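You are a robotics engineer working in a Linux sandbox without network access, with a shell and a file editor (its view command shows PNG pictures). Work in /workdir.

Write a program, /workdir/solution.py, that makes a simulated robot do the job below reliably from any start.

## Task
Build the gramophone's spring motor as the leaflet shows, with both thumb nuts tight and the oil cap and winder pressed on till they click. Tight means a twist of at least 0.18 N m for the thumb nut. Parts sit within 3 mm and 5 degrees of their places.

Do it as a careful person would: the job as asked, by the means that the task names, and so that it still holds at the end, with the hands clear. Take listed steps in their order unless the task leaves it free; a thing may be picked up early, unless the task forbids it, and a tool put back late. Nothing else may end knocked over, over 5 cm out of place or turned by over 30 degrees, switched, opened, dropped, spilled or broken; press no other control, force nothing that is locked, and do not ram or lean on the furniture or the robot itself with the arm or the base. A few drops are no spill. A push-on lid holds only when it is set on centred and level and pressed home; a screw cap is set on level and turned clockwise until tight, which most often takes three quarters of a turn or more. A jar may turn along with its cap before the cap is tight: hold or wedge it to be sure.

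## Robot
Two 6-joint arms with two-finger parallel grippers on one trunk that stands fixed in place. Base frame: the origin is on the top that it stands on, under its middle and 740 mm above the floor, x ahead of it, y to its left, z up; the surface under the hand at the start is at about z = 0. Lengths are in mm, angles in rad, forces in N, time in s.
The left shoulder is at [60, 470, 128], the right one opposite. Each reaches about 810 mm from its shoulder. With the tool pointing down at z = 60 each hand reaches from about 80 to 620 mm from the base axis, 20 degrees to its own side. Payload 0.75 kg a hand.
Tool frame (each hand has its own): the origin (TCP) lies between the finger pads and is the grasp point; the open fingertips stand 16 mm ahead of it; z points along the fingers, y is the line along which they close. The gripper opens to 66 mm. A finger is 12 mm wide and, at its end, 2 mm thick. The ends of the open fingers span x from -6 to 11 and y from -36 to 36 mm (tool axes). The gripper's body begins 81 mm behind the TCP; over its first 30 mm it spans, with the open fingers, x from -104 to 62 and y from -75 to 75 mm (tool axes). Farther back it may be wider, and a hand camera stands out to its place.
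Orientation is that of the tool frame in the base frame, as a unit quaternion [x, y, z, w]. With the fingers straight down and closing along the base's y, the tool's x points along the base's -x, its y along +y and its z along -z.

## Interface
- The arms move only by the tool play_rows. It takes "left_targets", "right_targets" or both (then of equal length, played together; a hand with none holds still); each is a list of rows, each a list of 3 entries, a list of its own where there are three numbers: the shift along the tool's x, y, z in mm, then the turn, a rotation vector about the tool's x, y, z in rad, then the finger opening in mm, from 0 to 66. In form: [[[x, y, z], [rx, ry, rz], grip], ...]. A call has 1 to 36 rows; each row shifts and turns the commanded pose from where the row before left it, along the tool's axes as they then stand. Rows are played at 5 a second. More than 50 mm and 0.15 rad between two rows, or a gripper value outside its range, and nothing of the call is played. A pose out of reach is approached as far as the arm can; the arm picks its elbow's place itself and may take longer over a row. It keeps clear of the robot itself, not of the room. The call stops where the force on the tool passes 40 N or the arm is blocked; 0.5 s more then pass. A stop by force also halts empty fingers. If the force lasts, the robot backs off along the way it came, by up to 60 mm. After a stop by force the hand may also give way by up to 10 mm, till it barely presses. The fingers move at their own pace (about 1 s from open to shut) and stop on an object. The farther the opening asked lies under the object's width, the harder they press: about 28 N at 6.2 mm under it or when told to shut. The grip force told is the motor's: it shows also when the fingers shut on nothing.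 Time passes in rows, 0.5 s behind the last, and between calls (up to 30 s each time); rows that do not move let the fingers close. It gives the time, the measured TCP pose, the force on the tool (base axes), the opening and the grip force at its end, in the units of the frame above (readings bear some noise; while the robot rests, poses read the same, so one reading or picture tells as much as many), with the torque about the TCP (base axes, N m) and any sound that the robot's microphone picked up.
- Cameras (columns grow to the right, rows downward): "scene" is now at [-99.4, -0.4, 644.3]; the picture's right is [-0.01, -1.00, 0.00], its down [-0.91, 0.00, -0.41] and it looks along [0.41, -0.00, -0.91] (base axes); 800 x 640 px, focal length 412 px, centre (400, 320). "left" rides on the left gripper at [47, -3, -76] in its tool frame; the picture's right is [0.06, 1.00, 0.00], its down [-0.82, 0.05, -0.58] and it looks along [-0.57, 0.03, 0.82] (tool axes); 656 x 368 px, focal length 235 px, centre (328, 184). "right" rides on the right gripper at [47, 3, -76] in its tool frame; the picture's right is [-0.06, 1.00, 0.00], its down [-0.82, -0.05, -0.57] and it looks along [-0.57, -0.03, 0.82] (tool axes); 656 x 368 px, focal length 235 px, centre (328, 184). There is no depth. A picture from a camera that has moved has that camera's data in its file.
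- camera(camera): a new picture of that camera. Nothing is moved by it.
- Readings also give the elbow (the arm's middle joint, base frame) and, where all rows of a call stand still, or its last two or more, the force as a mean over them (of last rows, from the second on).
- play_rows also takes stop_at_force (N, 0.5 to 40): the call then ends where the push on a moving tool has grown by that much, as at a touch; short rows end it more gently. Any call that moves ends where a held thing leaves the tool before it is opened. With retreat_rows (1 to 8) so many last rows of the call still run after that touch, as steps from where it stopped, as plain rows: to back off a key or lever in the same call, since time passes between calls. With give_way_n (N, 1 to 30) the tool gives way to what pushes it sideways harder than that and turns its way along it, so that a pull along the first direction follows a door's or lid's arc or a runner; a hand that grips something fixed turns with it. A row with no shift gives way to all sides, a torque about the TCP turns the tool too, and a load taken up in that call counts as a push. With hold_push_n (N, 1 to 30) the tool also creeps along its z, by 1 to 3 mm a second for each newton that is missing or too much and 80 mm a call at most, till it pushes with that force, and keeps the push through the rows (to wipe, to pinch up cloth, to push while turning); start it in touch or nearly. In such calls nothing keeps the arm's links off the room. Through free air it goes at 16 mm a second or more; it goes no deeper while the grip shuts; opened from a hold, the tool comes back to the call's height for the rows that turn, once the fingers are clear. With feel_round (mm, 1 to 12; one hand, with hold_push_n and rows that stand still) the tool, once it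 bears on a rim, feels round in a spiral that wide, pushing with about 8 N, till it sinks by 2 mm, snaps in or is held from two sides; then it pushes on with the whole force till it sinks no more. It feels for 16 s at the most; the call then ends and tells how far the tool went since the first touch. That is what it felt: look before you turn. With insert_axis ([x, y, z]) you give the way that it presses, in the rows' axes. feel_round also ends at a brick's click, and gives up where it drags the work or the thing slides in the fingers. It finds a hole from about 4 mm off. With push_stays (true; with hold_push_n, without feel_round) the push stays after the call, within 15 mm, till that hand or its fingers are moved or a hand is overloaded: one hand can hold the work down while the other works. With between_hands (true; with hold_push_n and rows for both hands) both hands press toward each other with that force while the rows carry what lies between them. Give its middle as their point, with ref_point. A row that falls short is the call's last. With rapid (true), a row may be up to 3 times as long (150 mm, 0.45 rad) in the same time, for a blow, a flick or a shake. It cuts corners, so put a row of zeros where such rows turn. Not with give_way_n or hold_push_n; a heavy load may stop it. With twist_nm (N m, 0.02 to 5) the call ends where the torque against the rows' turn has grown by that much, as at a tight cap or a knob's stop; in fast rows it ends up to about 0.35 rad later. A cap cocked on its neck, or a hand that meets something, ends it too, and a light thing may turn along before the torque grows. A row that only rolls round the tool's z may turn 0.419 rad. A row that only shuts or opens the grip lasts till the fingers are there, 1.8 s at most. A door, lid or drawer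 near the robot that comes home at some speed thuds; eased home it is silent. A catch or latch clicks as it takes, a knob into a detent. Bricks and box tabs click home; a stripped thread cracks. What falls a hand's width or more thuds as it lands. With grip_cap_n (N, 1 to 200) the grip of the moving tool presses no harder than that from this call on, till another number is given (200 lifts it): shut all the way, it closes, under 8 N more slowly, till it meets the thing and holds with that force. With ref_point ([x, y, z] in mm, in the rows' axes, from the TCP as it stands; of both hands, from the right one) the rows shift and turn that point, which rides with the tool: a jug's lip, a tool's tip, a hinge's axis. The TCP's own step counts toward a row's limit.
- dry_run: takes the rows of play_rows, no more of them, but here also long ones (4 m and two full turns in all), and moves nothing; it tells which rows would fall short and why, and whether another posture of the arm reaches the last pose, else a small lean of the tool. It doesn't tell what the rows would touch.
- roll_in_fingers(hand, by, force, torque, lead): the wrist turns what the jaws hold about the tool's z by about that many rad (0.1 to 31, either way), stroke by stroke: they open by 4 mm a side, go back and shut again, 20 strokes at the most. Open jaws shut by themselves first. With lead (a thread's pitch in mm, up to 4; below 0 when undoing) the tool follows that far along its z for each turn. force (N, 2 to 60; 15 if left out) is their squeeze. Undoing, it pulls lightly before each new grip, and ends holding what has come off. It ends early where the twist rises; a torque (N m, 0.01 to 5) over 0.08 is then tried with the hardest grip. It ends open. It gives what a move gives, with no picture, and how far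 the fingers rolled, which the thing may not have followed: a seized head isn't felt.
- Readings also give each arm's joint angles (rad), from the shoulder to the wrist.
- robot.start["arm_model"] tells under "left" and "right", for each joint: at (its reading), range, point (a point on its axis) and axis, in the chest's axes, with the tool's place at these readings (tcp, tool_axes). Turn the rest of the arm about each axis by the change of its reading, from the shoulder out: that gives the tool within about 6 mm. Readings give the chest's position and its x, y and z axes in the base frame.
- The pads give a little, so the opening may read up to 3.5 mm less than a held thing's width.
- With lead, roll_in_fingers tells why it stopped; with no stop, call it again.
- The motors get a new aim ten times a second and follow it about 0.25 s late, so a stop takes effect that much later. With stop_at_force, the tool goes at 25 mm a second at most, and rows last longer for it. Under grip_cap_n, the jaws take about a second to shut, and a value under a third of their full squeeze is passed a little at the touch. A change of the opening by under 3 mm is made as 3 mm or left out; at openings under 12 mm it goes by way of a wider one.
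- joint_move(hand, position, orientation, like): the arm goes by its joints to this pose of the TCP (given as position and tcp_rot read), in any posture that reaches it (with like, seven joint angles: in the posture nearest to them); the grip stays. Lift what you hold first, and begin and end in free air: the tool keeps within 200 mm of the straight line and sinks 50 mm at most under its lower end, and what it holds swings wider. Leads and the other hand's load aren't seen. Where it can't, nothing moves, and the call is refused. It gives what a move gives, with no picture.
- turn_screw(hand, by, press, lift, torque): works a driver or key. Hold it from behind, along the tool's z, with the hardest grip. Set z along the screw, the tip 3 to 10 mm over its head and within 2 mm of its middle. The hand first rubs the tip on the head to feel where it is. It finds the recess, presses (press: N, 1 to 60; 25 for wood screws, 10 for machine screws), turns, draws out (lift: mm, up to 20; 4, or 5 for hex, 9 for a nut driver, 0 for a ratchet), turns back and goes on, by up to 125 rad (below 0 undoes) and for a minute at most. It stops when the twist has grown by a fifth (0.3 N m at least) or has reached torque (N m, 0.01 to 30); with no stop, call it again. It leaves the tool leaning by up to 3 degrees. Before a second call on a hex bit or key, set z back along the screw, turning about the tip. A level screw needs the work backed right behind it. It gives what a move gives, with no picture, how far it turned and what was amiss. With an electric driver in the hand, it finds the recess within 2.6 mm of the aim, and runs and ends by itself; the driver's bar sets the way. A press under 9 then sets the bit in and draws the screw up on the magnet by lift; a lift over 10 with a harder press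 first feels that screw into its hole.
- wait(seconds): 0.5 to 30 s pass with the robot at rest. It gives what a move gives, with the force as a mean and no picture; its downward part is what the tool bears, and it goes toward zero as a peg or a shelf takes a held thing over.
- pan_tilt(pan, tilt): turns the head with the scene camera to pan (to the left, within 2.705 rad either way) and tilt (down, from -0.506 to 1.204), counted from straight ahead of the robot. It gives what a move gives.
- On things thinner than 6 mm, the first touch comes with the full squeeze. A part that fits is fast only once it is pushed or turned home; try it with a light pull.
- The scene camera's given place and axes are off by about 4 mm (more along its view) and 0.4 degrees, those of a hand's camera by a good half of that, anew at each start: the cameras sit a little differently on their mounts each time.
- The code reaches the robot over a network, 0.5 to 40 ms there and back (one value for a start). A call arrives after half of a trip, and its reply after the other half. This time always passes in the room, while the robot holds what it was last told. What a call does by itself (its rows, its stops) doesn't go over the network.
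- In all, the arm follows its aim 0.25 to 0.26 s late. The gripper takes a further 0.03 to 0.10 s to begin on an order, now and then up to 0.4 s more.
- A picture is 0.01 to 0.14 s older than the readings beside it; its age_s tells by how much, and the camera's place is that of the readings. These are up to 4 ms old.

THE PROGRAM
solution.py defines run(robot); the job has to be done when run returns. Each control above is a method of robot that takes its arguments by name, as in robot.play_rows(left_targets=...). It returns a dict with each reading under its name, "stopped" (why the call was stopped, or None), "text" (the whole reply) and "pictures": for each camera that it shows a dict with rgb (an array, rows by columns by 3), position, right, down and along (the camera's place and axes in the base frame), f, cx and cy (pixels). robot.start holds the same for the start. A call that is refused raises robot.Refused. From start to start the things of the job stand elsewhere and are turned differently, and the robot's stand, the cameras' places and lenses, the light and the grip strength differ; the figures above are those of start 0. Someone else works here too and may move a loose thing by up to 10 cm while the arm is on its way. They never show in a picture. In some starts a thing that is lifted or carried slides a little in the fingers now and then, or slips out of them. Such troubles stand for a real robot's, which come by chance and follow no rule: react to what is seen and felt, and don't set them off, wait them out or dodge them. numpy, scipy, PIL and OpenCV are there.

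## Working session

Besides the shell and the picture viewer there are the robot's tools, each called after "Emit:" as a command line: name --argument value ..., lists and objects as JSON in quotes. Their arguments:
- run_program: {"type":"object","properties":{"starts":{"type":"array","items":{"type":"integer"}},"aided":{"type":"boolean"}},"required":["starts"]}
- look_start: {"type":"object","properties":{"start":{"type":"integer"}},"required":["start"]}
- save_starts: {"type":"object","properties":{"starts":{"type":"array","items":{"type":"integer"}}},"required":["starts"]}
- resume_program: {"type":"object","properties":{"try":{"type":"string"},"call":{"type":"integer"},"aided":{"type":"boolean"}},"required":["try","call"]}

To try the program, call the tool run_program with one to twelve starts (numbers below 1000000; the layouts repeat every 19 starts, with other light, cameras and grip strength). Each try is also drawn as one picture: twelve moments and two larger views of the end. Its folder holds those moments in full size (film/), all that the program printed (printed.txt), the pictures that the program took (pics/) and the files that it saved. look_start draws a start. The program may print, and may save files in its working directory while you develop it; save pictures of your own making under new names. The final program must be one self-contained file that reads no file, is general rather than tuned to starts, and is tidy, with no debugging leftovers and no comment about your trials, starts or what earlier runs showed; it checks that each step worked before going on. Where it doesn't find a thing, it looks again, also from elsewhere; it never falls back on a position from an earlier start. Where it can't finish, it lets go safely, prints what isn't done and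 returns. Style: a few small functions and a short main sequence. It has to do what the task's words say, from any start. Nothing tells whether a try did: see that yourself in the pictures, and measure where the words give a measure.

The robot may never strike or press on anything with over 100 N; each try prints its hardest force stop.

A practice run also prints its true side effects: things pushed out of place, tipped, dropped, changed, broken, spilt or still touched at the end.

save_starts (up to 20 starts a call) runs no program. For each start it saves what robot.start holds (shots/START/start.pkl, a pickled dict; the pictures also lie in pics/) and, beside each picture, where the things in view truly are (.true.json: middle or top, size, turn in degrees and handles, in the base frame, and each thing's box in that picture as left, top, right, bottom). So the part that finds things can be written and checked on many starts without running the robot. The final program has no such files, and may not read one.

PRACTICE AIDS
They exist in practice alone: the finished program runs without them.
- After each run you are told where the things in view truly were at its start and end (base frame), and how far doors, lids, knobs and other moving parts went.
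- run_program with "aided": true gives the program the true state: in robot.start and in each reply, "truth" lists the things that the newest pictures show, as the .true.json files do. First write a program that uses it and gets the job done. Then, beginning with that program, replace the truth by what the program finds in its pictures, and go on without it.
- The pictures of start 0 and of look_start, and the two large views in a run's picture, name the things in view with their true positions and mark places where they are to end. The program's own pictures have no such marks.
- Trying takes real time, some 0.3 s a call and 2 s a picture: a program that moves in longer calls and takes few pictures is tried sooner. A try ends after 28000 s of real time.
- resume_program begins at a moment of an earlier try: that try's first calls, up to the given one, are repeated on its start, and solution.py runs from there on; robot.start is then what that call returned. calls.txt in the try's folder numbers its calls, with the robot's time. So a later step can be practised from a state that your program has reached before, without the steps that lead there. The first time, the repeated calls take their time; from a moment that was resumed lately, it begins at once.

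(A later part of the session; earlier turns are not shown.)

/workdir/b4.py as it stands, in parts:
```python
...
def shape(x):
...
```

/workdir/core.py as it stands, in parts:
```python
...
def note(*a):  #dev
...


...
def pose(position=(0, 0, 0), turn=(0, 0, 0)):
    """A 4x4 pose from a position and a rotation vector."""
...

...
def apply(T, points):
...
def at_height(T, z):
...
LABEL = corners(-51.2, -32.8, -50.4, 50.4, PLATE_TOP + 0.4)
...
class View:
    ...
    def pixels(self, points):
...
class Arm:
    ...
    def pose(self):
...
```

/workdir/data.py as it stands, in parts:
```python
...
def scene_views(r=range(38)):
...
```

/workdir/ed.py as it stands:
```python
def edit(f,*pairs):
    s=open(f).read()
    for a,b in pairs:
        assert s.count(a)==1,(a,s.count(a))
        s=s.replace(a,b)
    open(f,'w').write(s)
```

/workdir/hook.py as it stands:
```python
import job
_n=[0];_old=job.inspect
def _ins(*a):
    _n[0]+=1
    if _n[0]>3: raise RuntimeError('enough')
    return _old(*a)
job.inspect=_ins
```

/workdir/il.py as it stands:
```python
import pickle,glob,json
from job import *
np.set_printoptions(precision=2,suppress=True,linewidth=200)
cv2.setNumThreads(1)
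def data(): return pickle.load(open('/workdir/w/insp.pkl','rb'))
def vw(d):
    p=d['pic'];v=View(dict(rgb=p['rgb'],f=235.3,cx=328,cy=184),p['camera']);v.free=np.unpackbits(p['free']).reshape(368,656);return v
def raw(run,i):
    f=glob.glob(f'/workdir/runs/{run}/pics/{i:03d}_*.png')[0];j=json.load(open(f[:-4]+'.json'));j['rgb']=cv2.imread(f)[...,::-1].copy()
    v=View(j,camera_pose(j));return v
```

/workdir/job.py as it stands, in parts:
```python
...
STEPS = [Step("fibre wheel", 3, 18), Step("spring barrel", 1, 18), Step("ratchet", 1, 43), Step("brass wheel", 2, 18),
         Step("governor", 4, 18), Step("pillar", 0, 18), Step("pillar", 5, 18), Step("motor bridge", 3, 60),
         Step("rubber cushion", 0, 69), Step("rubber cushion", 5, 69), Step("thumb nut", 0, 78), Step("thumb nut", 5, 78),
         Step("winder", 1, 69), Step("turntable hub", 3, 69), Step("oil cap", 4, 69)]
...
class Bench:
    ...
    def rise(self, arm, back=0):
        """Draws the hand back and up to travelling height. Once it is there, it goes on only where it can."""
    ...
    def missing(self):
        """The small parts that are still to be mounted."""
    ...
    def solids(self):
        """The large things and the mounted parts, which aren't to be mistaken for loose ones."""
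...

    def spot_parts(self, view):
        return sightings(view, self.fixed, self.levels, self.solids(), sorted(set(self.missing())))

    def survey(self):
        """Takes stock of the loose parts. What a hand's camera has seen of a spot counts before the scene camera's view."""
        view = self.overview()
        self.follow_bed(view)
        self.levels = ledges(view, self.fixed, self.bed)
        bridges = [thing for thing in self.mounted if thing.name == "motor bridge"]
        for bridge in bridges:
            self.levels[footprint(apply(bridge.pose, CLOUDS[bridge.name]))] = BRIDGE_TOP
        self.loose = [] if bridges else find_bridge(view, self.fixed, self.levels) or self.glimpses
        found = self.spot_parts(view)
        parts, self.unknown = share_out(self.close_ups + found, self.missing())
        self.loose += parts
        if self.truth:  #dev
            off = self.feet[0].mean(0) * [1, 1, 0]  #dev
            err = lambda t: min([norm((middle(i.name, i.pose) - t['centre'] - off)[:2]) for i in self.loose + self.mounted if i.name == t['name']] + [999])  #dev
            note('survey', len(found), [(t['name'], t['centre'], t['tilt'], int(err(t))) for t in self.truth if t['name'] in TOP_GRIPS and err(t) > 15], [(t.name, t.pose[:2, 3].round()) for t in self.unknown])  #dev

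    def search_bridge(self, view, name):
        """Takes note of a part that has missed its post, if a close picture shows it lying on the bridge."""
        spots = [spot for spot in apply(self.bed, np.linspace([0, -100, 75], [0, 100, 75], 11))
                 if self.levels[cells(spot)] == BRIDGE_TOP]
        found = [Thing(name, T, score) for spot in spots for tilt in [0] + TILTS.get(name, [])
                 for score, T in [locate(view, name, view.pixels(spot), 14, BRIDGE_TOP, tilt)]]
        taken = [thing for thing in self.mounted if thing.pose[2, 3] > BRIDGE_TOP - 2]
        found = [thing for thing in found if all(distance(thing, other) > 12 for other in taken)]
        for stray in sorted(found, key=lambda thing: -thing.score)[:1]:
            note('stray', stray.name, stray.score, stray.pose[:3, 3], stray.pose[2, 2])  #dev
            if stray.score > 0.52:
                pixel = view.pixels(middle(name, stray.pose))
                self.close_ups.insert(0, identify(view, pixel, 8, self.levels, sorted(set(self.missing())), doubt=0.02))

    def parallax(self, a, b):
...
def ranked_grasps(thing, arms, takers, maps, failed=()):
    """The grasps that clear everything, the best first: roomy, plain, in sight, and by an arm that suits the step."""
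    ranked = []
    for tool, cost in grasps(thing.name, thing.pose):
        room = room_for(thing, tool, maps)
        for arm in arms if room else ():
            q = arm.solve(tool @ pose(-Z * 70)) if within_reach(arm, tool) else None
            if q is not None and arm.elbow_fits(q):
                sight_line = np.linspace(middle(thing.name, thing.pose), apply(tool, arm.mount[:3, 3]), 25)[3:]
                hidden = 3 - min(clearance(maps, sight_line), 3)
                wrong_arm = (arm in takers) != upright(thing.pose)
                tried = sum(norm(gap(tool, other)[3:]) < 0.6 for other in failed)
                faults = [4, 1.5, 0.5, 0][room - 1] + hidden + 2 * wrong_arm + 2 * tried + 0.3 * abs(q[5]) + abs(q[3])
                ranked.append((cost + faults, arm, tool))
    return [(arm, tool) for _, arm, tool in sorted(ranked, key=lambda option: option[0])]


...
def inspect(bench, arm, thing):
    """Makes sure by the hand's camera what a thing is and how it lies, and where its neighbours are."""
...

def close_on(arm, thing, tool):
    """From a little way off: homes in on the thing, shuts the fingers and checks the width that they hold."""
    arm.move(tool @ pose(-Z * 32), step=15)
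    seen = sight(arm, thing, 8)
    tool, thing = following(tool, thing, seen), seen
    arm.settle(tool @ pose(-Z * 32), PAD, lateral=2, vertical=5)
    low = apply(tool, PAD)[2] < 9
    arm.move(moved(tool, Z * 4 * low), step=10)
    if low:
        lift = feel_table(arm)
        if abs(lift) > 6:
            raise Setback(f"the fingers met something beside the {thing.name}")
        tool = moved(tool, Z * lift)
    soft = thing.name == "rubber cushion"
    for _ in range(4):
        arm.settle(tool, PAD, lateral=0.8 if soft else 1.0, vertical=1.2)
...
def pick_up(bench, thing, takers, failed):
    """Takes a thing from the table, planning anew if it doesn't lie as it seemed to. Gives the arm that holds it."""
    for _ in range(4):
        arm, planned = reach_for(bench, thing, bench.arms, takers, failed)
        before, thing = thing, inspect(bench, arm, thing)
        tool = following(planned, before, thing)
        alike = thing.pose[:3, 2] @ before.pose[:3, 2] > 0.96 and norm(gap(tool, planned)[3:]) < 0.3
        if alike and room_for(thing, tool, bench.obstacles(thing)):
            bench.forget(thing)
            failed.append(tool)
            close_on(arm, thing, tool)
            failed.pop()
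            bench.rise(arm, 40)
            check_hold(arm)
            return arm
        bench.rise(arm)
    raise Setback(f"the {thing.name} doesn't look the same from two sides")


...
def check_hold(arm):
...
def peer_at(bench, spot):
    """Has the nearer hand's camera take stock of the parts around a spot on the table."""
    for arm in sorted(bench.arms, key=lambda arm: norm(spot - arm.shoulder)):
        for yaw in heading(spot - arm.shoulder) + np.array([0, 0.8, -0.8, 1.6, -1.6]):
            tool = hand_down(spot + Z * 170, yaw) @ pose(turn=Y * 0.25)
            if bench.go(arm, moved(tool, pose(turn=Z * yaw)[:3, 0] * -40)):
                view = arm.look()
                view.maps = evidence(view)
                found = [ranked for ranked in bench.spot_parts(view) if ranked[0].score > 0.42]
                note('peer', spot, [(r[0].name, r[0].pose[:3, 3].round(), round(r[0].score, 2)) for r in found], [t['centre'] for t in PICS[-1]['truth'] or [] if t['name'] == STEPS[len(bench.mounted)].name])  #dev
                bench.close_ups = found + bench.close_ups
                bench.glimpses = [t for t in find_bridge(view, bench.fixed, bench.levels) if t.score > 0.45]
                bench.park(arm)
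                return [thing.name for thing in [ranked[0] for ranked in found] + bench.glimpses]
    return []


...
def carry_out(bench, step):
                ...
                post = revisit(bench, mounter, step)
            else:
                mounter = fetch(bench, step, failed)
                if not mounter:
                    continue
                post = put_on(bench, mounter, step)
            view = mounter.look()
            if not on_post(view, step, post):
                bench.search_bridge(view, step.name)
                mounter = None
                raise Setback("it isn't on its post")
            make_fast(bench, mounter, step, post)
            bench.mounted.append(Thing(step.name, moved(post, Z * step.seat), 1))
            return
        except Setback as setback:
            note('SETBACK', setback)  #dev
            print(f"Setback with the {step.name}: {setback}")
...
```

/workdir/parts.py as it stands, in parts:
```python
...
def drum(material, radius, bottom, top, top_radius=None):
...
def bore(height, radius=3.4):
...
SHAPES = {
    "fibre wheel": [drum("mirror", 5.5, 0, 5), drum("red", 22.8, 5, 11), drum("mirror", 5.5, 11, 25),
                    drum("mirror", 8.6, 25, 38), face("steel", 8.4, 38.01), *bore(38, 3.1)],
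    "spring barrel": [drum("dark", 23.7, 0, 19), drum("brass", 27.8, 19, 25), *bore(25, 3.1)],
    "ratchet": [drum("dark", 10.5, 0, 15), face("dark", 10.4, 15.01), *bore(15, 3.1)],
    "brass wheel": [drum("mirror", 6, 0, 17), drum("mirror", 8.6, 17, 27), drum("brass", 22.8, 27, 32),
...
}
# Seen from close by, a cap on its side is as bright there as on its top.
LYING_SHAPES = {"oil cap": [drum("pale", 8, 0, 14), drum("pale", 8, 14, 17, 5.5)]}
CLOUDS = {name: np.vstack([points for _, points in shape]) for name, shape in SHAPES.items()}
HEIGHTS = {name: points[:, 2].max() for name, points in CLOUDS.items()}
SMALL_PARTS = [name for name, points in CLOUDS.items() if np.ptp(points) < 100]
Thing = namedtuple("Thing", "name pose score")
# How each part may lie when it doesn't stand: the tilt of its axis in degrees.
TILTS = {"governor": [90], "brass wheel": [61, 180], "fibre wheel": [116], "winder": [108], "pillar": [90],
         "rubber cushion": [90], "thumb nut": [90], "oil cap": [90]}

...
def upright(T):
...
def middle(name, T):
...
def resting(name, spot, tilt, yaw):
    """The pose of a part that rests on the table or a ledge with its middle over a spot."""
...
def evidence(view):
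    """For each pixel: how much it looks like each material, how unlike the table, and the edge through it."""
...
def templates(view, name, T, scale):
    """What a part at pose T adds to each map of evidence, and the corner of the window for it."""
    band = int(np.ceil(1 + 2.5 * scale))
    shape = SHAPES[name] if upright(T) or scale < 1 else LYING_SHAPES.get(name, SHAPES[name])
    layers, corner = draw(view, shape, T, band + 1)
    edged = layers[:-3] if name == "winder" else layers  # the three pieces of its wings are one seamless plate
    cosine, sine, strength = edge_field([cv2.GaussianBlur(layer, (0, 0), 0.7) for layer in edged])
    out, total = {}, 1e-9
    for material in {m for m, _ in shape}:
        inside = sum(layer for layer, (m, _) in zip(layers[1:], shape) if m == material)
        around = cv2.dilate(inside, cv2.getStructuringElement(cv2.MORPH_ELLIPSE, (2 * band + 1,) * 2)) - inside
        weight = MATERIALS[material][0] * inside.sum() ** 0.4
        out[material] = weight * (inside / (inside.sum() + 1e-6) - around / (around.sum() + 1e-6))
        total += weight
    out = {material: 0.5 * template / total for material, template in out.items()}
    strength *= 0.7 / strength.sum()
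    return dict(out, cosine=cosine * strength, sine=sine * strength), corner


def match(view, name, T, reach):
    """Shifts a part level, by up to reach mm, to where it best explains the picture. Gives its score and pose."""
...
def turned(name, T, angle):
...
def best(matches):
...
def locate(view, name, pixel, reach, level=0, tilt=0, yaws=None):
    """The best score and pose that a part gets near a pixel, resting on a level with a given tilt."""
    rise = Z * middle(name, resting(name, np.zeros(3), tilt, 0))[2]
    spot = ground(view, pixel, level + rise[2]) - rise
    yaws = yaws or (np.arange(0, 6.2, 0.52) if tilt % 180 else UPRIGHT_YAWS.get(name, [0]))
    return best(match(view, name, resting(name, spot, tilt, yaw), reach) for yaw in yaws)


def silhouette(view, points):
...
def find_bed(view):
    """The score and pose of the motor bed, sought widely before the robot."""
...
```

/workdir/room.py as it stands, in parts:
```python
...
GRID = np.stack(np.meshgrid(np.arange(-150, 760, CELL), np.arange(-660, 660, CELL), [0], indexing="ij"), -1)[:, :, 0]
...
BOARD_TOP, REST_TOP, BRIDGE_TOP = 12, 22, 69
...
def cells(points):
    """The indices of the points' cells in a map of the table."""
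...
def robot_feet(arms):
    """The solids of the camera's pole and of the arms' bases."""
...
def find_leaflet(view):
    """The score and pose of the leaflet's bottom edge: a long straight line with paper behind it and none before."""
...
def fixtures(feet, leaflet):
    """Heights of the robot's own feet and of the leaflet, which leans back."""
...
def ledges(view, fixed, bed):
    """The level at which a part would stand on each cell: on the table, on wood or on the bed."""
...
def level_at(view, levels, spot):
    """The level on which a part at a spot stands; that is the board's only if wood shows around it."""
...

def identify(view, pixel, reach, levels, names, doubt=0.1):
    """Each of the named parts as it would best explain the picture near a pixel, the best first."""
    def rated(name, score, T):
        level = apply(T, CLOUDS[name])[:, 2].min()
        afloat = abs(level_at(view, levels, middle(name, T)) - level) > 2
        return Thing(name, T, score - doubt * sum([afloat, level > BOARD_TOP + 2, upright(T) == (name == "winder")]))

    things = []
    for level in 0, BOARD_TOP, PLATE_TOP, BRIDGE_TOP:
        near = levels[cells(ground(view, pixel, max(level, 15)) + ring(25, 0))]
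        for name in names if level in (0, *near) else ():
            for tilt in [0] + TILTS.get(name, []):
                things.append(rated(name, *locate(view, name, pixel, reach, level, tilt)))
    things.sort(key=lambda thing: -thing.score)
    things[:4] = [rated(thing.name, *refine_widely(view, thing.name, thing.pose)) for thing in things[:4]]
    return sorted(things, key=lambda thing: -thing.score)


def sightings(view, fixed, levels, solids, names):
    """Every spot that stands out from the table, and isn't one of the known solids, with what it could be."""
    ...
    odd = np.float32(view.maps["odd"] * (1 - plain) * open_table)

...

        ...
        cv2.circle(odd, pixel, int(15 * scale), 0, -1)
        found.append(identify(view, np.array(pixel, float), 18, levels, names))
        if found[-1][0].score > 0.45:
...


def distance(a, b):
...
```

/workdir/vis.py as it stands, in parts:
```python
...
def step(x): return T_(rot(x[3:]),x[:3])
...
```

View /workdir/w/m1.png

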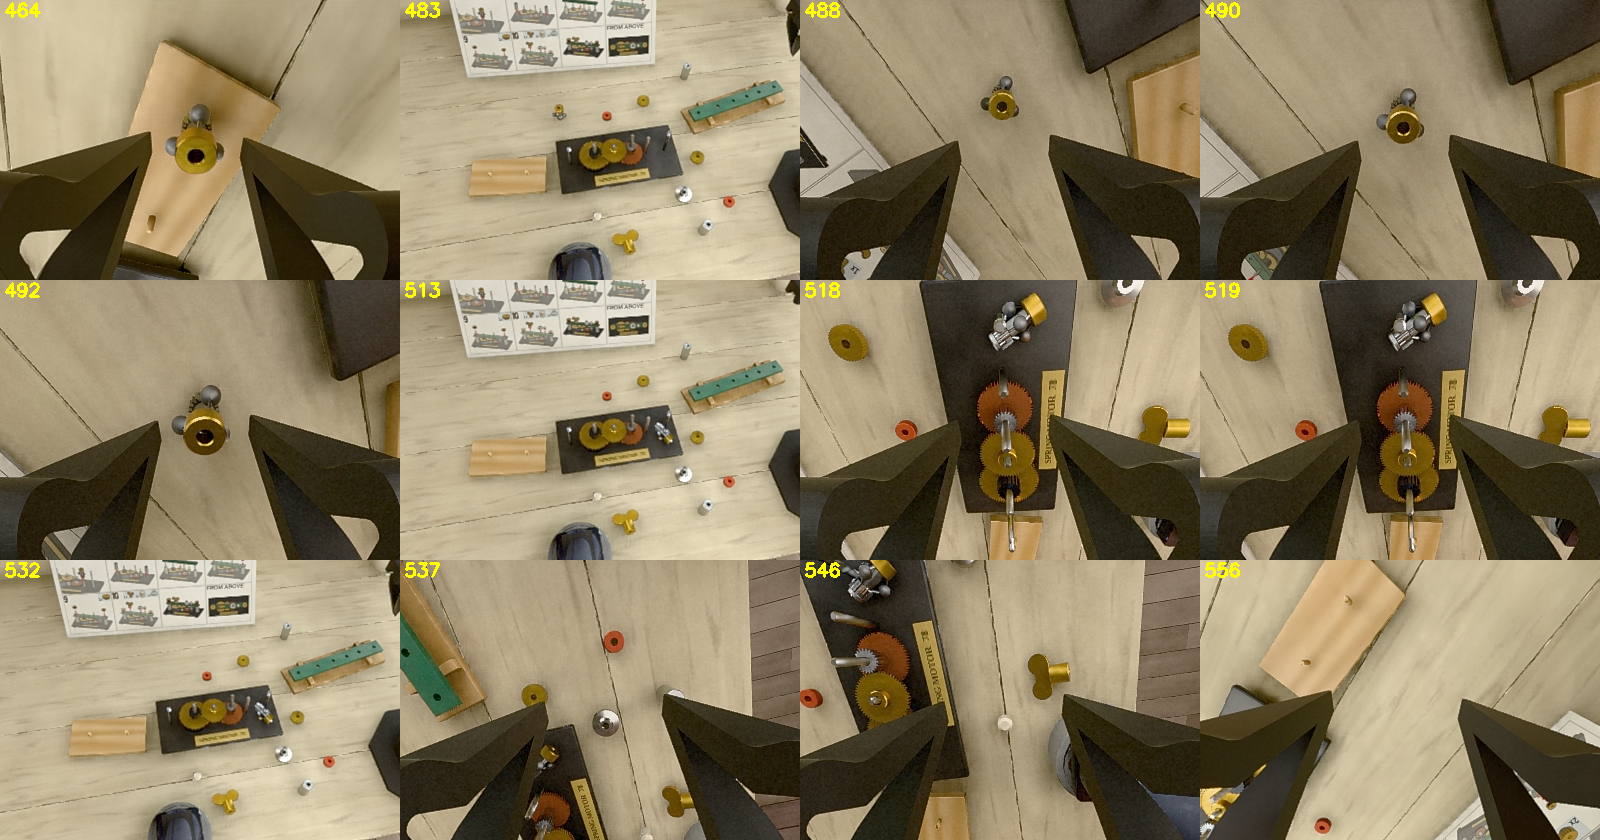

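```bash
cd /workdir && mkdir -p bak/c11a && cp core.py parts.py calib.py room.py job.py bak/c11a/ && grep -n "LABEL\b" core.py | head -3 && cat > /tmp/e.py <<'EOF'
import sys; sys.path.insert(0,'/workdir')
from ed import edit
edit('parts.py',
('''# Seen from close by, a cap on its side is as bright there as on its top.
LYING_SHAPES = {"oil cap": [drum("pale", 8, 0, 14), drum("pale", 8, 14, 17, 5.5)]}
''','''# Seen from close by, a side that faces up is as bright as a top.
LYING_SHAPES = {
    "governor": [drum("steel", 5.6, 0, 4), drum("steel", 7.4, 4, 14), drum("steel", 4.8, 14, 31), *SHAPES["governor"][2:]],
    "pillar": [drum("steel", 9, 0, 42), *bore(42)],
    "oil cap": [drum("pale", 8, 0, 14), drum("pale", 8, 14, 17, 5.5)],
}
'''),
('''TILTS = {"governor": [90], "brass wheel": [61, 180], "fibre wheel": [116], "winder": [108], "pillar": [90],
         "rubber cushion": [90], "thumb nut": [90], "oil cap": [90]}''',
'''TILTS = {"governor": [90, 180], "brass wheel": [61, 180], "fibre wheel": [116, 180], "winder": [108], "pillar": [90],
         "ratchet": [90], "rubber cushion": [90], "thumb nut": [90], "oil cap": [90]}'''),
('upright(T) or scale < 1 else','upright(T) or scale < 0.75 else'),
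('''    return best(match(view, name, resting(name, spot, tilt, yaw), reach) for yaw in yaws)
''','''    score, T = best(match(view, name, resting(name, spot, tilt, yaw), reach) for yaw in yaws)
    nudges = (0.17, -0.17) if tilt % 180 and HEIGHTS[name] > 30 else ()
    return best([(score, T)] + [match(view, name, turned(name, T, a), 4) for a in nudges])
'''))
edit('room.py',
('''def identify(view, pixel, reach, levels, names, doubt=0.1):
    """Each of the named parts as it would best explain the picture near a pixel, the best first."""
    def rated(name, score, T):
        level = apply(T, CLOUDS[name])[:, 2].min()
        afloat = abs(level_at(view, levels, middle(name, T)) - level) > 2
        return Thing(name, T, score - doubt * sum([afloat, level > BOARD_TOP + 2, upright(T) == (name == "winder")]))
''','''def identify(view, pixel, reach, levels, names, doubt):
    """Each of the named parts as it would best explain the picture near a pixel, the best first."""
    def rated(name, score, T):
        level = apply(T, CLOUDS[name])[:, 2].min()
        afloat = abs(level_at(view, levels, middle(name, T)) - level) > 2
        flattered = name == "ratchet" and not upright(T)  # a plain dark block fits the standing one too
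        oddities = sum([afloat, level > BOARD_TOP + 2, upright(T) == (name == "winder")])
        return Thing(name, T, score - doubt * oddities - 0.13 * flattered)
'''),
('def sightings(view, fixed, levels, solids, names):','def sightings(view, fixed, levels, solids, names, doubt):'),
('np.array(pixel, float), 18, levels, names))','np.array(pixel, float), 18, levels, names, doubt))'))
edit('job.py',
('''    def spot_parts(self, view):
        return sightings(view, self.fixed, self.levels, self.solids(), sorted(set(self.missing())))
''','''    def spot_parts(self, view, doubt):
        return sightings(view, self.fixed, self.levels, self.solids(), sorted(set(self.missing())), doubt)
'''),
('found = self.spot_parts(view)','found = self.spot_parts(view, doubt=0.1)'),
('for ranked in bench.spot_parts(view) if','for ranked in bench.spot_parts(view, doubt=0.05) if'),
('''    def search_bridge(self, view, name):
        """Takes note of a part that has missed its post, if a close picture shows it lying on the bridge."""
        spots = [spot for spot in apply(self.bed, np.linspace([0, -100, 75], [0, 100, 75], 11))
                 if self.levels[cells(spot)] == BRIDGE_TOP]
        found = [Thing(name, T, score) for spot in spots for tilt in [0] + TILTS.get(name, [])
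                 for score, T in [locate(view, name, view.pixels(spot), 14, BRIDGE_TOP, tilt)]]
        taken = [thing for thing in self.mounted if thing.pose[2, 3] > BRIDGE_TOP - 2]
        found = [thing for thing in found if all(distance(thing, other) > 12 for other in taken)]
        for stray in sorted(found, key=lambda thing: -thing.score)[:1]:
            note('stray', stray.name, stray.score, stray.pose[:3, 3], stray.pose[2, 2])  #dev
            if stray.score > 0.52:
                pixel = view.pixels(middle(name, stray.pose))
                self.close_ups.insert(0, identify(view, pixel, 8, self.levels, sorted(set(self.missing())), doubt=0.02))
''','''    def search_bed(self, view, name):
        """Takes note of a part that has missed its post, if a close picture shows it astray on the bed or the bridge."""
        known = [apply(self.bed, LABEL) + 3 * Z] + [apply(thing.pose, CLOUDS[thing.name]) for thing in self.mounted]
        found = []
        for spot in apply(self.bed, np.mgrid[-30:31:30, -100:101:20, :1].reshape(3, -1).T):
            level = self.levels[cells(spot)]
            outlines = [silhouette(view, solid) for solid in known if solid[:, 2].max() > level + 2]
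            for tilt in [0] + TILTS.get(name, []):
                score, T = locate(view, name, view.pixels(at_height(pose(spot), level + 8)[:3, 3]), 17, level, tilt)
                pixel = view.pixels(middle(name, T))
                if all(cv2.pointPolygonTest(outline, tuple(pixel), False) < 0 for outline in outlines):
                    found.append((score, pixel))
        score, pixel = best(found + [(0, None)])
        note('stray', name, score, pixel)  #dev
        if score > 0.5:
            self.close_ups.insert(0, identify(view, pixel, 8, self.levels, sorted(set(self.missing())), doubt=0.02))
'''),
('bench.search_bridge(view, step.name)','bench.search_bed(view, step.name)'),
('''        before, thing = thing, inspect(bench, arm, thing)
''','''        failed.append(planned)
        before, thing = thing, inspect(bench, arm, thing)
'''),
('''            failed.append(tool)
            close_on(arm, thing, tool)
            failed.pop()
            bench.rise(arm, 40)
            check_hold(arm)
            return arm
        bench.rise(arm)
''','''            close_on(arm, thing, tool)
            failed.pop()
            bench.rise(arm, 40)
            check_hold(arm)
            return arm
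        failed.pop()
        bench.rise(arm)
'''),
('+ 2 * tried +','+ 1.5 * tried +'))
EOF
python3 /tmp/e.py && cat a22.py && cat hook_bridge.py && head -c 1500 w/a22_before.txt
```

```text
126:LABEL = corners(-51.2, -32.8, -50.4, 50.4, PLATE_TOP + 0.4)
132:    edges = [line(a, b, -1) for a, b in sides(LABEL)]
from data import *
from room import *
import time,types
NAMES=SMALL_PARTS+['pillar','rubber cushion','thumb nut']
def job(a):
    s,v,ts=a;t0=time.time()
    v.maps=evidence(v);arms=[types.SimpleNamespace(shoulder=np.array([60,y,128.]),sign=np.sign(y)) for y in(470,-470)]
    sc,bed=find_bed(v);sl,leaf=find_leaflet(v);fixed=fixtures(robot_feet(arms),leaf);lv=ledges(v,fixed,bed)
    n,lab,st,_=cv2.connectedComponentsWithStats(np.uint8(v.maps['plate']>.5))
    arm=np.isin(lab,[i for i in range(1,n) if st[i,1]<100 and 0<1 and st[i,4]>1500]);v.maps['odd']*=1-cv2.dilate(np.uint8(arm),disc(4))
    B=find_bridge(v,fixed,lv)
    F=sightings(v,fixed,lv,robot_feet(arms)+bed_solids(bed)+[apply(b.pose,CLOUDS[b.name]) for b in B],list(dict.fromkeys(NAMES)))
    I,extra=share_out(F,NAMES);I+=B
    im=v.rgb[...,::-1].copy();out=[f'MISS leaflet {sl:.2f}']*int(sl<.2);errs=[];low=[]
    off=np.median([min(((middle(i.name,i.pose)-t['centre'])[:2] for i in I),key=norm) for t in ts],0)
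    for t in ts:
        c=[i for i in I if i.name==t['name']];d=[norm((middle(i.name,i.pose)-t['centre'])[:2]-off) for i in c]
        if not c or min(d)>12: out.append(f"MISS {t['name']} {t['centre'][:2]} {np.round(d)} {[round(i.score,2) for i in c]}");continue
        i=c[np.argmin(d)];errs.append(min(d));low.append((round(i.score,2),i.name[:7]))
        if t['name']=='motor bridge':
            e=np.degrees(wrap(heading(i.pose[:,0])-np.radians(t['yaw'])))
            out+=[f"br {e:.0f}"]*int(abs(e)<178)
        if upright(i.pose)!=(t['tilt']<5): out.append(f"TILT {t['name']}")
        if abs(middle(i.name,i.pose)[2]-t['centre'][2])>4: out.append(f"LEVEL {t['name']}")
    for i in I+extra: cv2.polylines(im,[silhouette(v,apply(i.pose,CLOUDS[i.name]))],True,(255,0,0) if any(i is k for k in I) else (0,0,255))
    for r in F: cv2.circle(im,tuple(np.int32(v.pixels(middle(r[0].name,r[0].pose)))),2,(255,0,255),-1)
    top=from_above(v,im).astype('u1');top[(fixed>0)&(cv2.erode(fixed,disc(1))==0)]=(0,0,255);top[(lv>0)&(cv2.erode(lv,disc(1))==0)]=(0,255,0)
    return f"{s} n{len(F)} e{max(errs+[0]):.0f} {min(low+[(9,)])} {' '.join(out)} {[(e.name[:4],round(e.score,2),*e.pose[:2,3].astype(int).tolist()) for e in extra][:3]} {time.time()-t0:.0f}s",top[::-1,::-1][40:-20,30:-30]
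from multiprocessing import Pool
cv2.setNumThreads(1)
O=Pool(2).map(job,list(scene_views(eval(sys.argv[1]))))
for o in O:
  if any(k in o[0] for k in('MISS','LEVEL','TILT','br ','[(')): print(o[0].replace('np.float64','').replace('np.float32',''))
tile([cv2.resize(o[1],None,fx=1.35,fy=1.35) for o in O][:6],3)

print([int(o[0].split()[1][1:]) for o in O],O[0][0][-4:])
_a=min(b.arms,key=lambda a:norm(a.pose[:3,3]-b.bed[:3,3]))
b.levels[footprint(apply(b.mounted[-1].pose if b.mounted[-1].name=='motor bridge' else b.mounted[7].pose, CLOUDS['motor bridge']))]=BRIDGE_TOP
b.search_bridge(_a.look(),'rubber cushion')
empty_hands(b)
0 n43 e6 ((0.42), 'turntab')  [('wind', (0.36), 140, 90)] 20s
1 n66 e4 ((0.4), 'oil cap')  [('oil ', (0.36), 530, -290)] 29s
2 n66 e4 ((0.43), 'turntab')  [('oil ', (0.41), 539, 258), ('oil ', (0.38), 652, 299)] 27s
4 n44 e3 ((0.38), 'pillar')  [('ratc', (0.37), 497, -157)] 17s
8 n35 e5 ((0.49), 'governo')  [('pill', (0.37), 550, 215)] 12s
10 n39 e3 ((0.41), 'turntab')  [('pill', (0.38), 517, -226)] 15s
11 n43 e9 ((0.5), 'turntab')  [('pill', (0.37), 472, -148), ('pill', (0.37), 558, 244)] 15s
13 n29 e11 ((0.45), 'oil cap') TILT brass wheel LEVEL brass wheel [] 10s
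14 n49 e2 ((0.45), 'turntab')  [('pill', (0.37), 298, -299)] 27s
15 n36 e3 ((0.42), 'oil cap') MISS brass wheel [304.0, 329.0] [13.] [(0.72)] [] 14s
16 n47 e4 ((0.47), 'turntab')  [('rubb', (0.42), 650, -180), ('oil ', (0.37), 632, -195)] 17s
18 n37 e9 ((0.5), 'pillar') LEVEL governor [('pill', (0.42), 582, -265)] 13s
19 n70 e3 ((0.43), 'turntab')  [('pill', (0.44), 522, -238), ('pill', (0.38), 138, -17), ('wind', (0.37), 136, 103)] 28s
20 n52 e3 ((0.48), 'governo')  [('pill', (0.42), 581, 98), ('pill', (0.39), 435, -283), ('pill', (0.37), 474, -258)] 22s
22 n54 e3 ((0.23), 'governo')  [('ratc', (0.36), 497, -307)] 19s
26 n53 e8 ((0.38), 'turntab')  [('ratc', (0.38), 520, -150)] 18s
27 n32 e8 ((0.51), 'governo')  [('pill', (0.42), 483, -210)] 14s
28 n60 e3 ((0.47), 'turntab')  [('pill', (0.44), 313, -220)] 26s
30 n63 e7 ((0.44), 'turntab')  [('pill', (0.39), 557, 247), ('pill', (0.38), 632, 332), ('ratc', (0.36), 5
```

```bash
cd /workdir && sed -i 's/list(dict.fromkeys(NAMES)))/list(dict.fromkeys(NAMES)),0.1)/' a22.py && time python3 a22.py 'range(38)' > w/a22_after.txt; grep -c . w/a22_before.txt w/a22_after.txt; grep -h 'MISS\|LEVEL\|TILT' w/a22_before.txt | cut -c1-150; echo; cut -c1-190 w/a22_after.txt
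```

```text
w/a22_before.txt:28
w/a22_after.txt:25
13 n29 e11 ((0.45), 'oil cap') TILT brass wheel LEVEL brass wheel [] 10s
15 n36 e3 ((0.42), 'oil cap') MISS brass wheel [304.0, 329.0] [13.] [(0.72)] [] 14s
18 n37 e9 ((0.5), 'pillar') LEVEL governor [('pill', (0.42), 582, -265)] 13s
32 n65 e3 ((0.45), 'oil cap') MISS brass wheel [290.0, -170.0] [14.] [(0.62)] [('pill', (0.37), 604, 156)] 29s
34 n21 e9 ((0.38), 'oil cap') LEVEL brass wheel [] 12s
37 n47 e8 ((0.45), 'pillar') LEVEL governor [] 20s

1 n65 e4 ((0.4), 'oil cap')  [('oil ', (0.36), 530, -290)] 35s
2 n66 e4 ((0.43), 'turntab') TILT ratchet [('oil ', (0.41), 539, 258), ('oil ', (0.38), 652, 299)] 33s
4 n43 e3 ((0.38), 'pillar')  [('ratc', (0.37), 497, -157)] 22s
10 n39 e3 ((0.41), 'turntab')  [('pill', (0.38), 516, -226)] 19s
11 n43 e9 ((0.5), 'turntab')  [('pill', (0.37), 558, 244), ('pill', (0.37), 473, -146)] 19s
12 n73 e7 ((0.39), 'turntab')  [('pill', (0.38), 265, -169)] 37s
13 n29 e11 ((0.45), 'oil cap') TILT brass wheel LEVEL brass wheel [] 13s
14 n49 e2 ((0.45), 'turntab')  [('pill', (0.37), 298, -299)] 27s
15 n36 e4 ((0.42), 'oil cap') MISS brass wheel [304.0, 329.0] [13.] [(0.72)] [] 17s
16 n46 e4 ((0.47), 'turntab')  [('rubb', (0.42), 650, -180), ('oil ', (0.37), 632, -195)] 20s
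18 n37 e9 ((0.5), 'pillar') LEVEL governor [('pill', (0.42), 583, -266), ('pill', (0.37), 566, 98)] 17s
19 n69 e3 ((0.43), 'turntab')  [('pill', (0.42), 525, -239), ('pill', (0.4), 576, 258), ('pill', (0.38), 138, -17)] 37s
20 n53 e3 ((0.48), 'governo')  [('pill', (0.43), 578, 96), ('pill', (0.4), 435, -282), ('pill', (0.36), 474, -258)] 29s
22 n54 e3 ((0.23), 'governo')  [('ratc', (0.36), 497, -307)] 26s
26 n54 e8 ((0.38), 'turntab')  [('ratc', (0.38), 520, -150)] 25s
27 n32 e8 ((0.51), 'governo')  [('pill', (0.42), 484, -210)] 17s
28 n60 e3 ((0.47), 'turntab')  [('pill', (0.44), 313, -220)] 32s
29 n38 e4 ((0.58), 'turntab')  [('pill', (0.37), 641, 194)] 18s
30 n63 e7 ((0.44), 'turntab')  [('pill', (0.39), 557, 247), ('pill', (0.38), 632, 332), ('ratc', (0.36), 507, -145)] 29s
32 n65 e3 ((0.45), 'oil cap') MISS brass wheel [290.0, -170.0] [14.] [(0.62)] MISS thumb nut [323.0, -179.0] [163. 682.] [(0.78), (0.21)] [('pill', (0.37), 604, 156)] 30s
34 n21 e9 ((0.38), 'oil cap') LEVEL brass wheel [] 9s
35 n51 e2 ((0.52), 'turntab')  [('rubb', (0.68), 653, -184)] 22s
36 n66 e3 ((0.45), 'turntab')  [('pill', (0.4), 258, -277), ('pill', (0.36), 485, -181), ('pill', (0.35), 273, -150)] 29s
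37 n47 e8 ((0.45), 'pillar') LEVEL governor [] 19s
[41, 65, 66, 41, 43, 46, 26, 64, 35, 34, 39, 43, 73, 29, 49, 36, 46, 70, 37, 69, 53, 35, 54, 36, 50, 40, 54, 32, 60, 38, 63, 53, 65, 46, 21, 51, 66, 47]  23s
real	7m16.810s
user	14m12.747s
sys	0m2.601s
```

```bash
cd /workdir && grep -h '^2 \|^32 \|^35 \|^12 ' w/a22_before.txt | cut -c1-190; cat > i5.py <<'EOF'
from data import *
from room import *
import types
np.set_printoptions(precision=2,suppress=True,linewidth=200)
for s,v,ts in scene_views([2,32]):
    v.maps=evidence(v);arms=[types.SimpleNamespace(shoulder=np.array([60,y,128.]),sign=np.sign(y)) for y in(470,-470)]
    sc,bed=find_bed(v);sl,leaf=find_leaflet(v);fixed=fixtures(robot_feet(arms),leaf);lv=ledges(v,fixed,bed)
    for t in ts:
        if (s,t['name']) in ((2,'ratchet'),(32,'thumb nut'),(32,'brass wheel')):
            print(s,t['name'],t['centre'],[(r.name[:6],round(float(r.score),2),round(float(r.pose[2,2]),1),middle(r.name,r.pose).round().tolist()) for r in identify(v,v.pixels(np.array(t['centre'],float)),18,lv,SMALL_PARTS,.1)[:4]])
EOF
python3 i5.py
```

```text
2 n66 e4 ((0.43), 'turntab')  [('oil ', (0.41), 539, 258), ('oil ', (0.38), 652, 299)] 27s
32 n65 e3 ((0.45), 'oil cap') MISS brass wheel [290.0, -170.0] [14.] [(0.62)] [('pill', (0.37), 604, 156)] 29s
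35 n51 e2 ((0.52), 'turntab')  [('rubb', (0.68), 653, -184)] 21s
2 ratchet [455.0, 390.0, 8.0] [('ratche', 0.74, 1.0, [449.0, 389.0, 8.0]), ('ratche', 0.72, 0.0, [446.0, 386.0, 10.0]), ('rubber', 0.57, 1.0, [453.0, 392.0, 5.0]), ('rubber', 0.48, 0.0, [446.0, 387.0, 10.0])]
32 brass wheel [290.0, -170.0, 15.0] [('brass ', 0.62, 1.0, [273.0, -170.0, 20.0]), ('brass ', 0.6, 0.5, [286.0, -176.0, 17.0]), ('winder', 0.54, -0.3, [302.0, -180.0, 8.0]), ('thumb ', 0.51, 1.0, [319.0, -184.0, 7.0])]
32 thumb nut [177.0, -252.0, 7.0] [('thumb ', 0.78, 1.0, [175.0, -257.0, 7.0]), ('thumb ', 0.67, 0.0, [172.0, -256.0, 13.0]), ('rubber', 0.58, 1.0, [176.0, -258.0, 5.0]), ('ratche', 0.52, 1.0, [174.0, -257.0, 8.0])]
32 thumb nut [323.0, -179.0, 7.0] [('brass ', 0.6, 0.5, [286.0, -177.0, 17.0]), ('winder', 0.54, -0.3, [302.0, -180.0, 8.0]), ('thumb ', 0.51, 1.0, [319.0, -185.0, 7.0]), ('thumb ', 0.4, 0.0, [315.0, -183.0, 13.0])]
```

```bash
cd /workdir && cat > /tmp/e.py <<'EOF'
import sys; sys.path.insert(0,'/workdir')
from ed import edit
edit('room.py',
('''        oddities = sum([afloat, level > BOARD_TOP + 2, upright(T) == (name == "winder")])
        return Thing(name, T, score - doubt * oddities - 0.13 * flattered)
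''','''        return Thing(name, T, score - doubt * sum([afloat, level > BOARD_TOP + 2, upright(T) == (name == "winder"), 3 * flattered]))
'''))
EOF
python3 /tmp/e.py; cat > i6.py <<'EOF'
from il import *
A=[d for d in data() if d['tilt'] is not None and d['centre'][2]<60]
from collections import defaultdict
G=defaultdict(list)
for d in A: G[d['name'],d['tilt']>20].append(d)
S=[d for g in G.values() for d in g[::max(1,len(g)//int(sys.argv[1]))]]
def job(d):
    w=vw(d);w.maps=evidence(w);k=[s.name for s in STEPS].index(d['name'])
    names=sorted({s.name for s in STEPS[k:]}&set(SMALL_PARTS));lv=np.full(GRID.shape[:2],12. if 10<d['v'][2]<14 and d['tilt']<20 else 0.,np.float32)
    r=identify(w,w.pixels(d['centre']),16,lv,names,0.04)
    tilt=lambda t:np.degrees(np.arccos(np.clip(t.pose[2,2],-1,1)))
    ok=lambda t:t.name==d['name'] and (abs(tilt(t)-d['tilt'])<25 or d['name']=='rubber cushion' and upright(t.pose))
    own=max([t.score for t in r if ok(t)]+[0]);o=next(t for t in r if not ok(t))
    return d['name'],d['tilt']>20,round(own,2),round(own-o.score,2),o.name[:6]+str(int(tilt(o))),d['run'],d['i']
from multiprocessing import Pool
R=Pool(2).map(job,S,1)
for key in G:
    r=[x for x in R if x[:2]==key];r.sort(key=lambda x:x[3])
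    print(key,len(r),'own min/med',min(x[2] for x in r),np.median([x[2] for x in r]).round(2),[(float(x[3]),*x[4:]) for x in r[:2]])
EOF
sed -i 's/^import pickle,glob,json/import pickle,glob,json,sys/' il.py; time python3 i6.py 20
```

```text
('fibre wheel', False) 23 own min/med 0.6 0.74 [(0.09, 'pillar0', '035_start72', 16), (0.1, 'pillar0', '022_start13', 19)]
('spring barrel', False) 23 own min/med 0.56 0.82 [(0.28, 'brass 61', '038_start139', 22), (0.38, 'brass 61', '031_start107', 20)]
('ratchet', False) 23 own min/med 0.58 0.72 [(0.11, 'rubber0', '025_start58', 28), (0.13, 'pillar0', '022_start5', 24)]
('brass wheel', False) 21 own min/med 0.73 0.79 [(0.25, 'rubber0', '025_start47', 38), (0.3, 'rubber0', '031_start114', 37)]
('governor', False) 22 own min/med 0.68 0.77 [(0.14, 'rubber0', '022_start1', 34), (0.14, 'rubber0', '025_start47', 55)]
('pillar', False) 21 own min/med 0.54 0.65 [(0.07, 'rubber0', '025_start57', 49), (0.11, 'rubber0', '035_start2', 44)]
('rubber cushion', False) 22 own min/med 0.92 0.96 [(0.32, 'rubber90', '025_start46', 79), (0.44, 'rubber90', '022_start1', 54)]
('thumb nut', False) 22 own min/med 0.84 0.93 [(0.27, 'thumb 90', '022_start1', 67), (0.3, 'thumb 90', '031_start107', 89)]
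('winder', True) 23 own min/med 0.83 0.9 [(0.34, 'winder0', '025_start47', 136), (0.4, 'winder0', '035_start123', 106)]
('turntable hub', False) 23 own min/med 0.42 0.53 [(0.03, 'oil ca0', '025_start51', 127), (0.08, 'oil ca0', '031_start102', 103)]
('oil cap', False) 22 own min/med 0.56 0.66 [(0.14, 'oil ca90', '031_start112', 114), (0.16, 'oil ca90', '022_start9', 121)]
('brass wheel', True) 24 own min/med 0.41 0.66 [(-0.37, 'brass 0', '038_start142', 46), (0.09, 'thumb 90', '035_start122', 35)]
('winder', False) 7 own min/med 0.77 0.82 [(0.49, 'winder108', '022_start2', 103), (0.51, 'oil ca0', '025_start59', 120)]
('governor', True) 9 own min/med 0.48 0.56 [(0.05, 'pillar90', '031_start117', 38), (0.07, 'pillar90', '053_start180', 0)]
('pillar', True) 6 own min/med 0.49 0.6 [(0.18, 'rubber90', '035_start46', 116), (0.22, 'thumb 90', '035_start46', 69)]
('rubber cushion', True) 1 own min/med 0.91 0.91 [(0.44, 'rubber90', '035_start119', 81)]
real	1m15.185s
user	2m22.258s
sys	0m4.542s
```

```bash
cd /workdir && rm -f hook.py && echo 3 > upto.txt && echo "runs/052_start177/state0_119.pkl 2 218" > resume.txt && sed -n '214,220p' runs/051_start177/calls.txt
```

```text
214 253.3 s play_rows
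215 254.0 s joint_move
216 254.8 s play_rows
217 255.5 s play_rows
218 256.2 s play_rows
219 256.2 s camera
220 270.8 s dry_run
```

Emit:
resume_program --try "051_start177" --call 218 --aided true

```text
start 177: the program ran to its end; ended at 936 s after 390 calls; force stops 0; side effects: none; picture: runs/054_start177/film.png
truly, at the start (base frame, mm): fibre wheel middle [55.0, 123.0, 19.0], turned -164.0 degrees; spring barrel middle [79.0, 316.0, 13.0], turned 143.0 degrees; brass wheel middle [359.0, 337.0, 20.0], turned -47.0 degrees; ratchet middle [53.0, -71.0, 8.0], turned -15.0 degrees; governor middle [42.0, 216.0, 20.0], turned 125.0 degrees; motor bridge middle [283.0, -232.0, 27.0], turned -90.0 degrees; pillar middle [315.0, 29.0, 21.0], turned 84.0 degrees; rubber cushion middle [95.0, -344.0, 5.0], turned 56.0 degrees; pillar middle [107.0, -252.0, 21.0], turned 109.0 degrees; rubber cushion middle [392.0, 140.0, 5.0], turned 66.0 degrees; turntable hub middle [162.0, 339.0, 9.0], turned 34.0 degrees; thumb nut middle [408.0, -224.0, 7.0], turned -110.0 degrees; thumb nut middle [198.0, -240.0, 7.0], turned 56.0 degrees; oil cap middle [125.0, -173.0, 9.0], turned 25.0 degrees; winder middle [297.0, 138.0, 9.0], turned -70.0 degrees; leaflet middle [533.0, 75.0, 133.0], turned -92.0 degrees
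truly, at the end (base frame, mm): fibre wheel middle [200.0, 27.0, 37.0], turned -179.0 degrees; spring barrel middle [200.0, 95.0, 31.0], turned 143.0 degrees; brass wheel middle [359.0, 337.0, 20.0], turned -47.0 degrees; ratchet middle [29.0, -67.0, 11.0], turned -91.0 degrees; governor middle [42.0, 216.0, 20.0], turned 125.0 degrees; motor bridge middle [283.0, -232.0, 27.0], turned -90.0 degrees; pillar middle [315.0, 29.0, 21.0], turned 84.0 degrees; rubber cushion middle [95.0, -344.0, 5.0], turned 56.0 degrees; rubber cushion middle [392.0, 140.0, 5.0], turned 66.0 degrees; turntable hub middle [162.0, 339.0, 9.0], turned 34.0 degrees; thumb nut middle [408.0, -224.0, 7.0], turned -110.0 degrees; winder middle [297.0, 138.0, 9.0], turned -70.0 degrees; wheel board middle [296.0, 313.0, 13.0], turned -79.0 degrees; motor bed middle [200.0, 50.0, 48.0], turned -90.0 degrees; bridge rest middle [283.0, -232.0, 11.0], turned -90.0 degrees
Setback with the ratchet: it can't be seen or got at
Setback with the ratchet: it can't be seen or got at
Setback with the ratchet: it can't be seen or got at
Setback with the ratchet: it can't be seen or got at
Setback with the ratchet: it can't be seen or got at
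Setback with the ratchet: it can't be seen or got at
Setback with the ratchet: it can't be seen or got at
Setback with the ratchet: it can't be seen or got at
Setback with the ratchet: it can't be seen or got at
Setback with the ratchet: it can't be seen or got at
Setback with the ratchet: it can't be seen or got at
Setback with the ratchet: it can't be seen or got at
Setback with the ratchet: it can't be seen or got at
Setback with the ratchet: it can't be seen or got at
Setback with the ratchet: it can't be seen or got at
Setback with the ratchet: it can't be seen or got at
Setback with the ratchet: it can't be seen or got at
Setback with the ratchet: it can't be seen or got at
Setback with the ratchet: it can't be seen or got at
Setback with the ratchet: it can't be seen or got at
                ~~~~~~~~~^^^^^^^^
  File "/workdir/job.py", line 924, in carry_out
    raise Setback(f"{step.name} on post {step.post + 1}: {trouble or 'it never got into the right hand'}")
core.Setback: ratchet on post 2: it can't be seen or got at
```

```bash
cd /workdir && cut -c1-200 runs/054_start177/log.txt | head -24; ls runs/054_start177/pics | head -20; python3 - <<'EOF'
import cv2,glob,numpy as np
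f=sorted(glob.glob('/workdir/runs/054_start177/pics/*scene.png'))[-1]
im=cv2.imread(f);cv2.imwrite('/workdir/w/m.png',cv2.resize(im[340:560,280:580],None,fx=3,fy=3,interpolation=cv2.INTER_CUBIC))
EOF
```

```text
===== ratchet 1 220
survey 31 [] []
reach ratchet right [ 25.9 -67.2  -0. ] yaw -255.0 lean 28.65 room 4
   #0
inspect ratchet [  8.    1.2  10.5  69.4 -68.2 -68.2] ['ratchet~10:0.61', 'ratchet0:0.45', 'rubber -0:0.33', 'thumb n~13:0.30']
NO ROOM ratchet [ 25.9 -67.2  -0. ] 0.55
SETBACK it can't be seen or got at
survey 41 [] [('thumb nut', array([371., 358.]))]
reach ratchet right [ 26.3 -67.2  -0. ] yaw -255.0 lean 28.65 room 4
   #1
inspect ratchet [  8.    1.2  10.5  70.1 -67.1 -67.1] ['ratchet~10:0.58', 'ratchet-0:0.43', 'thumb n~13:0.35', 'rubber -0:0.34']
NO ROOM ratchet [ 26.3 -67.2  -0. ] 0.57
SETBACK it can't be seen or got at
survey 36 [] [('thumb nut', array([371., 358.]))]
reach ratchet right [ 26.3 -67.2  -0. ] yaw -255.0 lean 28.65 room 4
   #2
inspect ratchet [  7.9   0.6  10.5  69.4 -68.2 -68.2] ['ratchet~10:0.59', 'ratchet0:0.44', 'rubber 0:0.33', 'thumb n~13:0.31']
NO ROOM ratchet [ 26.3 -67.2  -0. ] 0.57
SETBACK it can't be seen or got at
survey 35 [] []
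reach ratchet right [ 26.3 -67.2  -0. ] yaw -255.0 lean 28.65 room 4
   #3
inspect ratchet [  7.8   0.6  10.5  70.1 -67.1 -67.1] ['ratchet~10:0.61', 'ratchet0:0.45', 'rubber 0:0.33', 'pillar~9:0.32']
NO ROOM ratchet [ 26.3 -67.2  -0. ] 0.56
252_scene.json
252_scene.png
258_right.json
258_right.png
274_scene.json
274_scene.png
280_right.json
280_right.png
296_scene.json
296_scene.png
302_right.json
302_right.png
317_scene.json
317_scene.png
323_right.json
323_right.png
338_scene.json
338_scene.png
344_right.json
344_right.png
```

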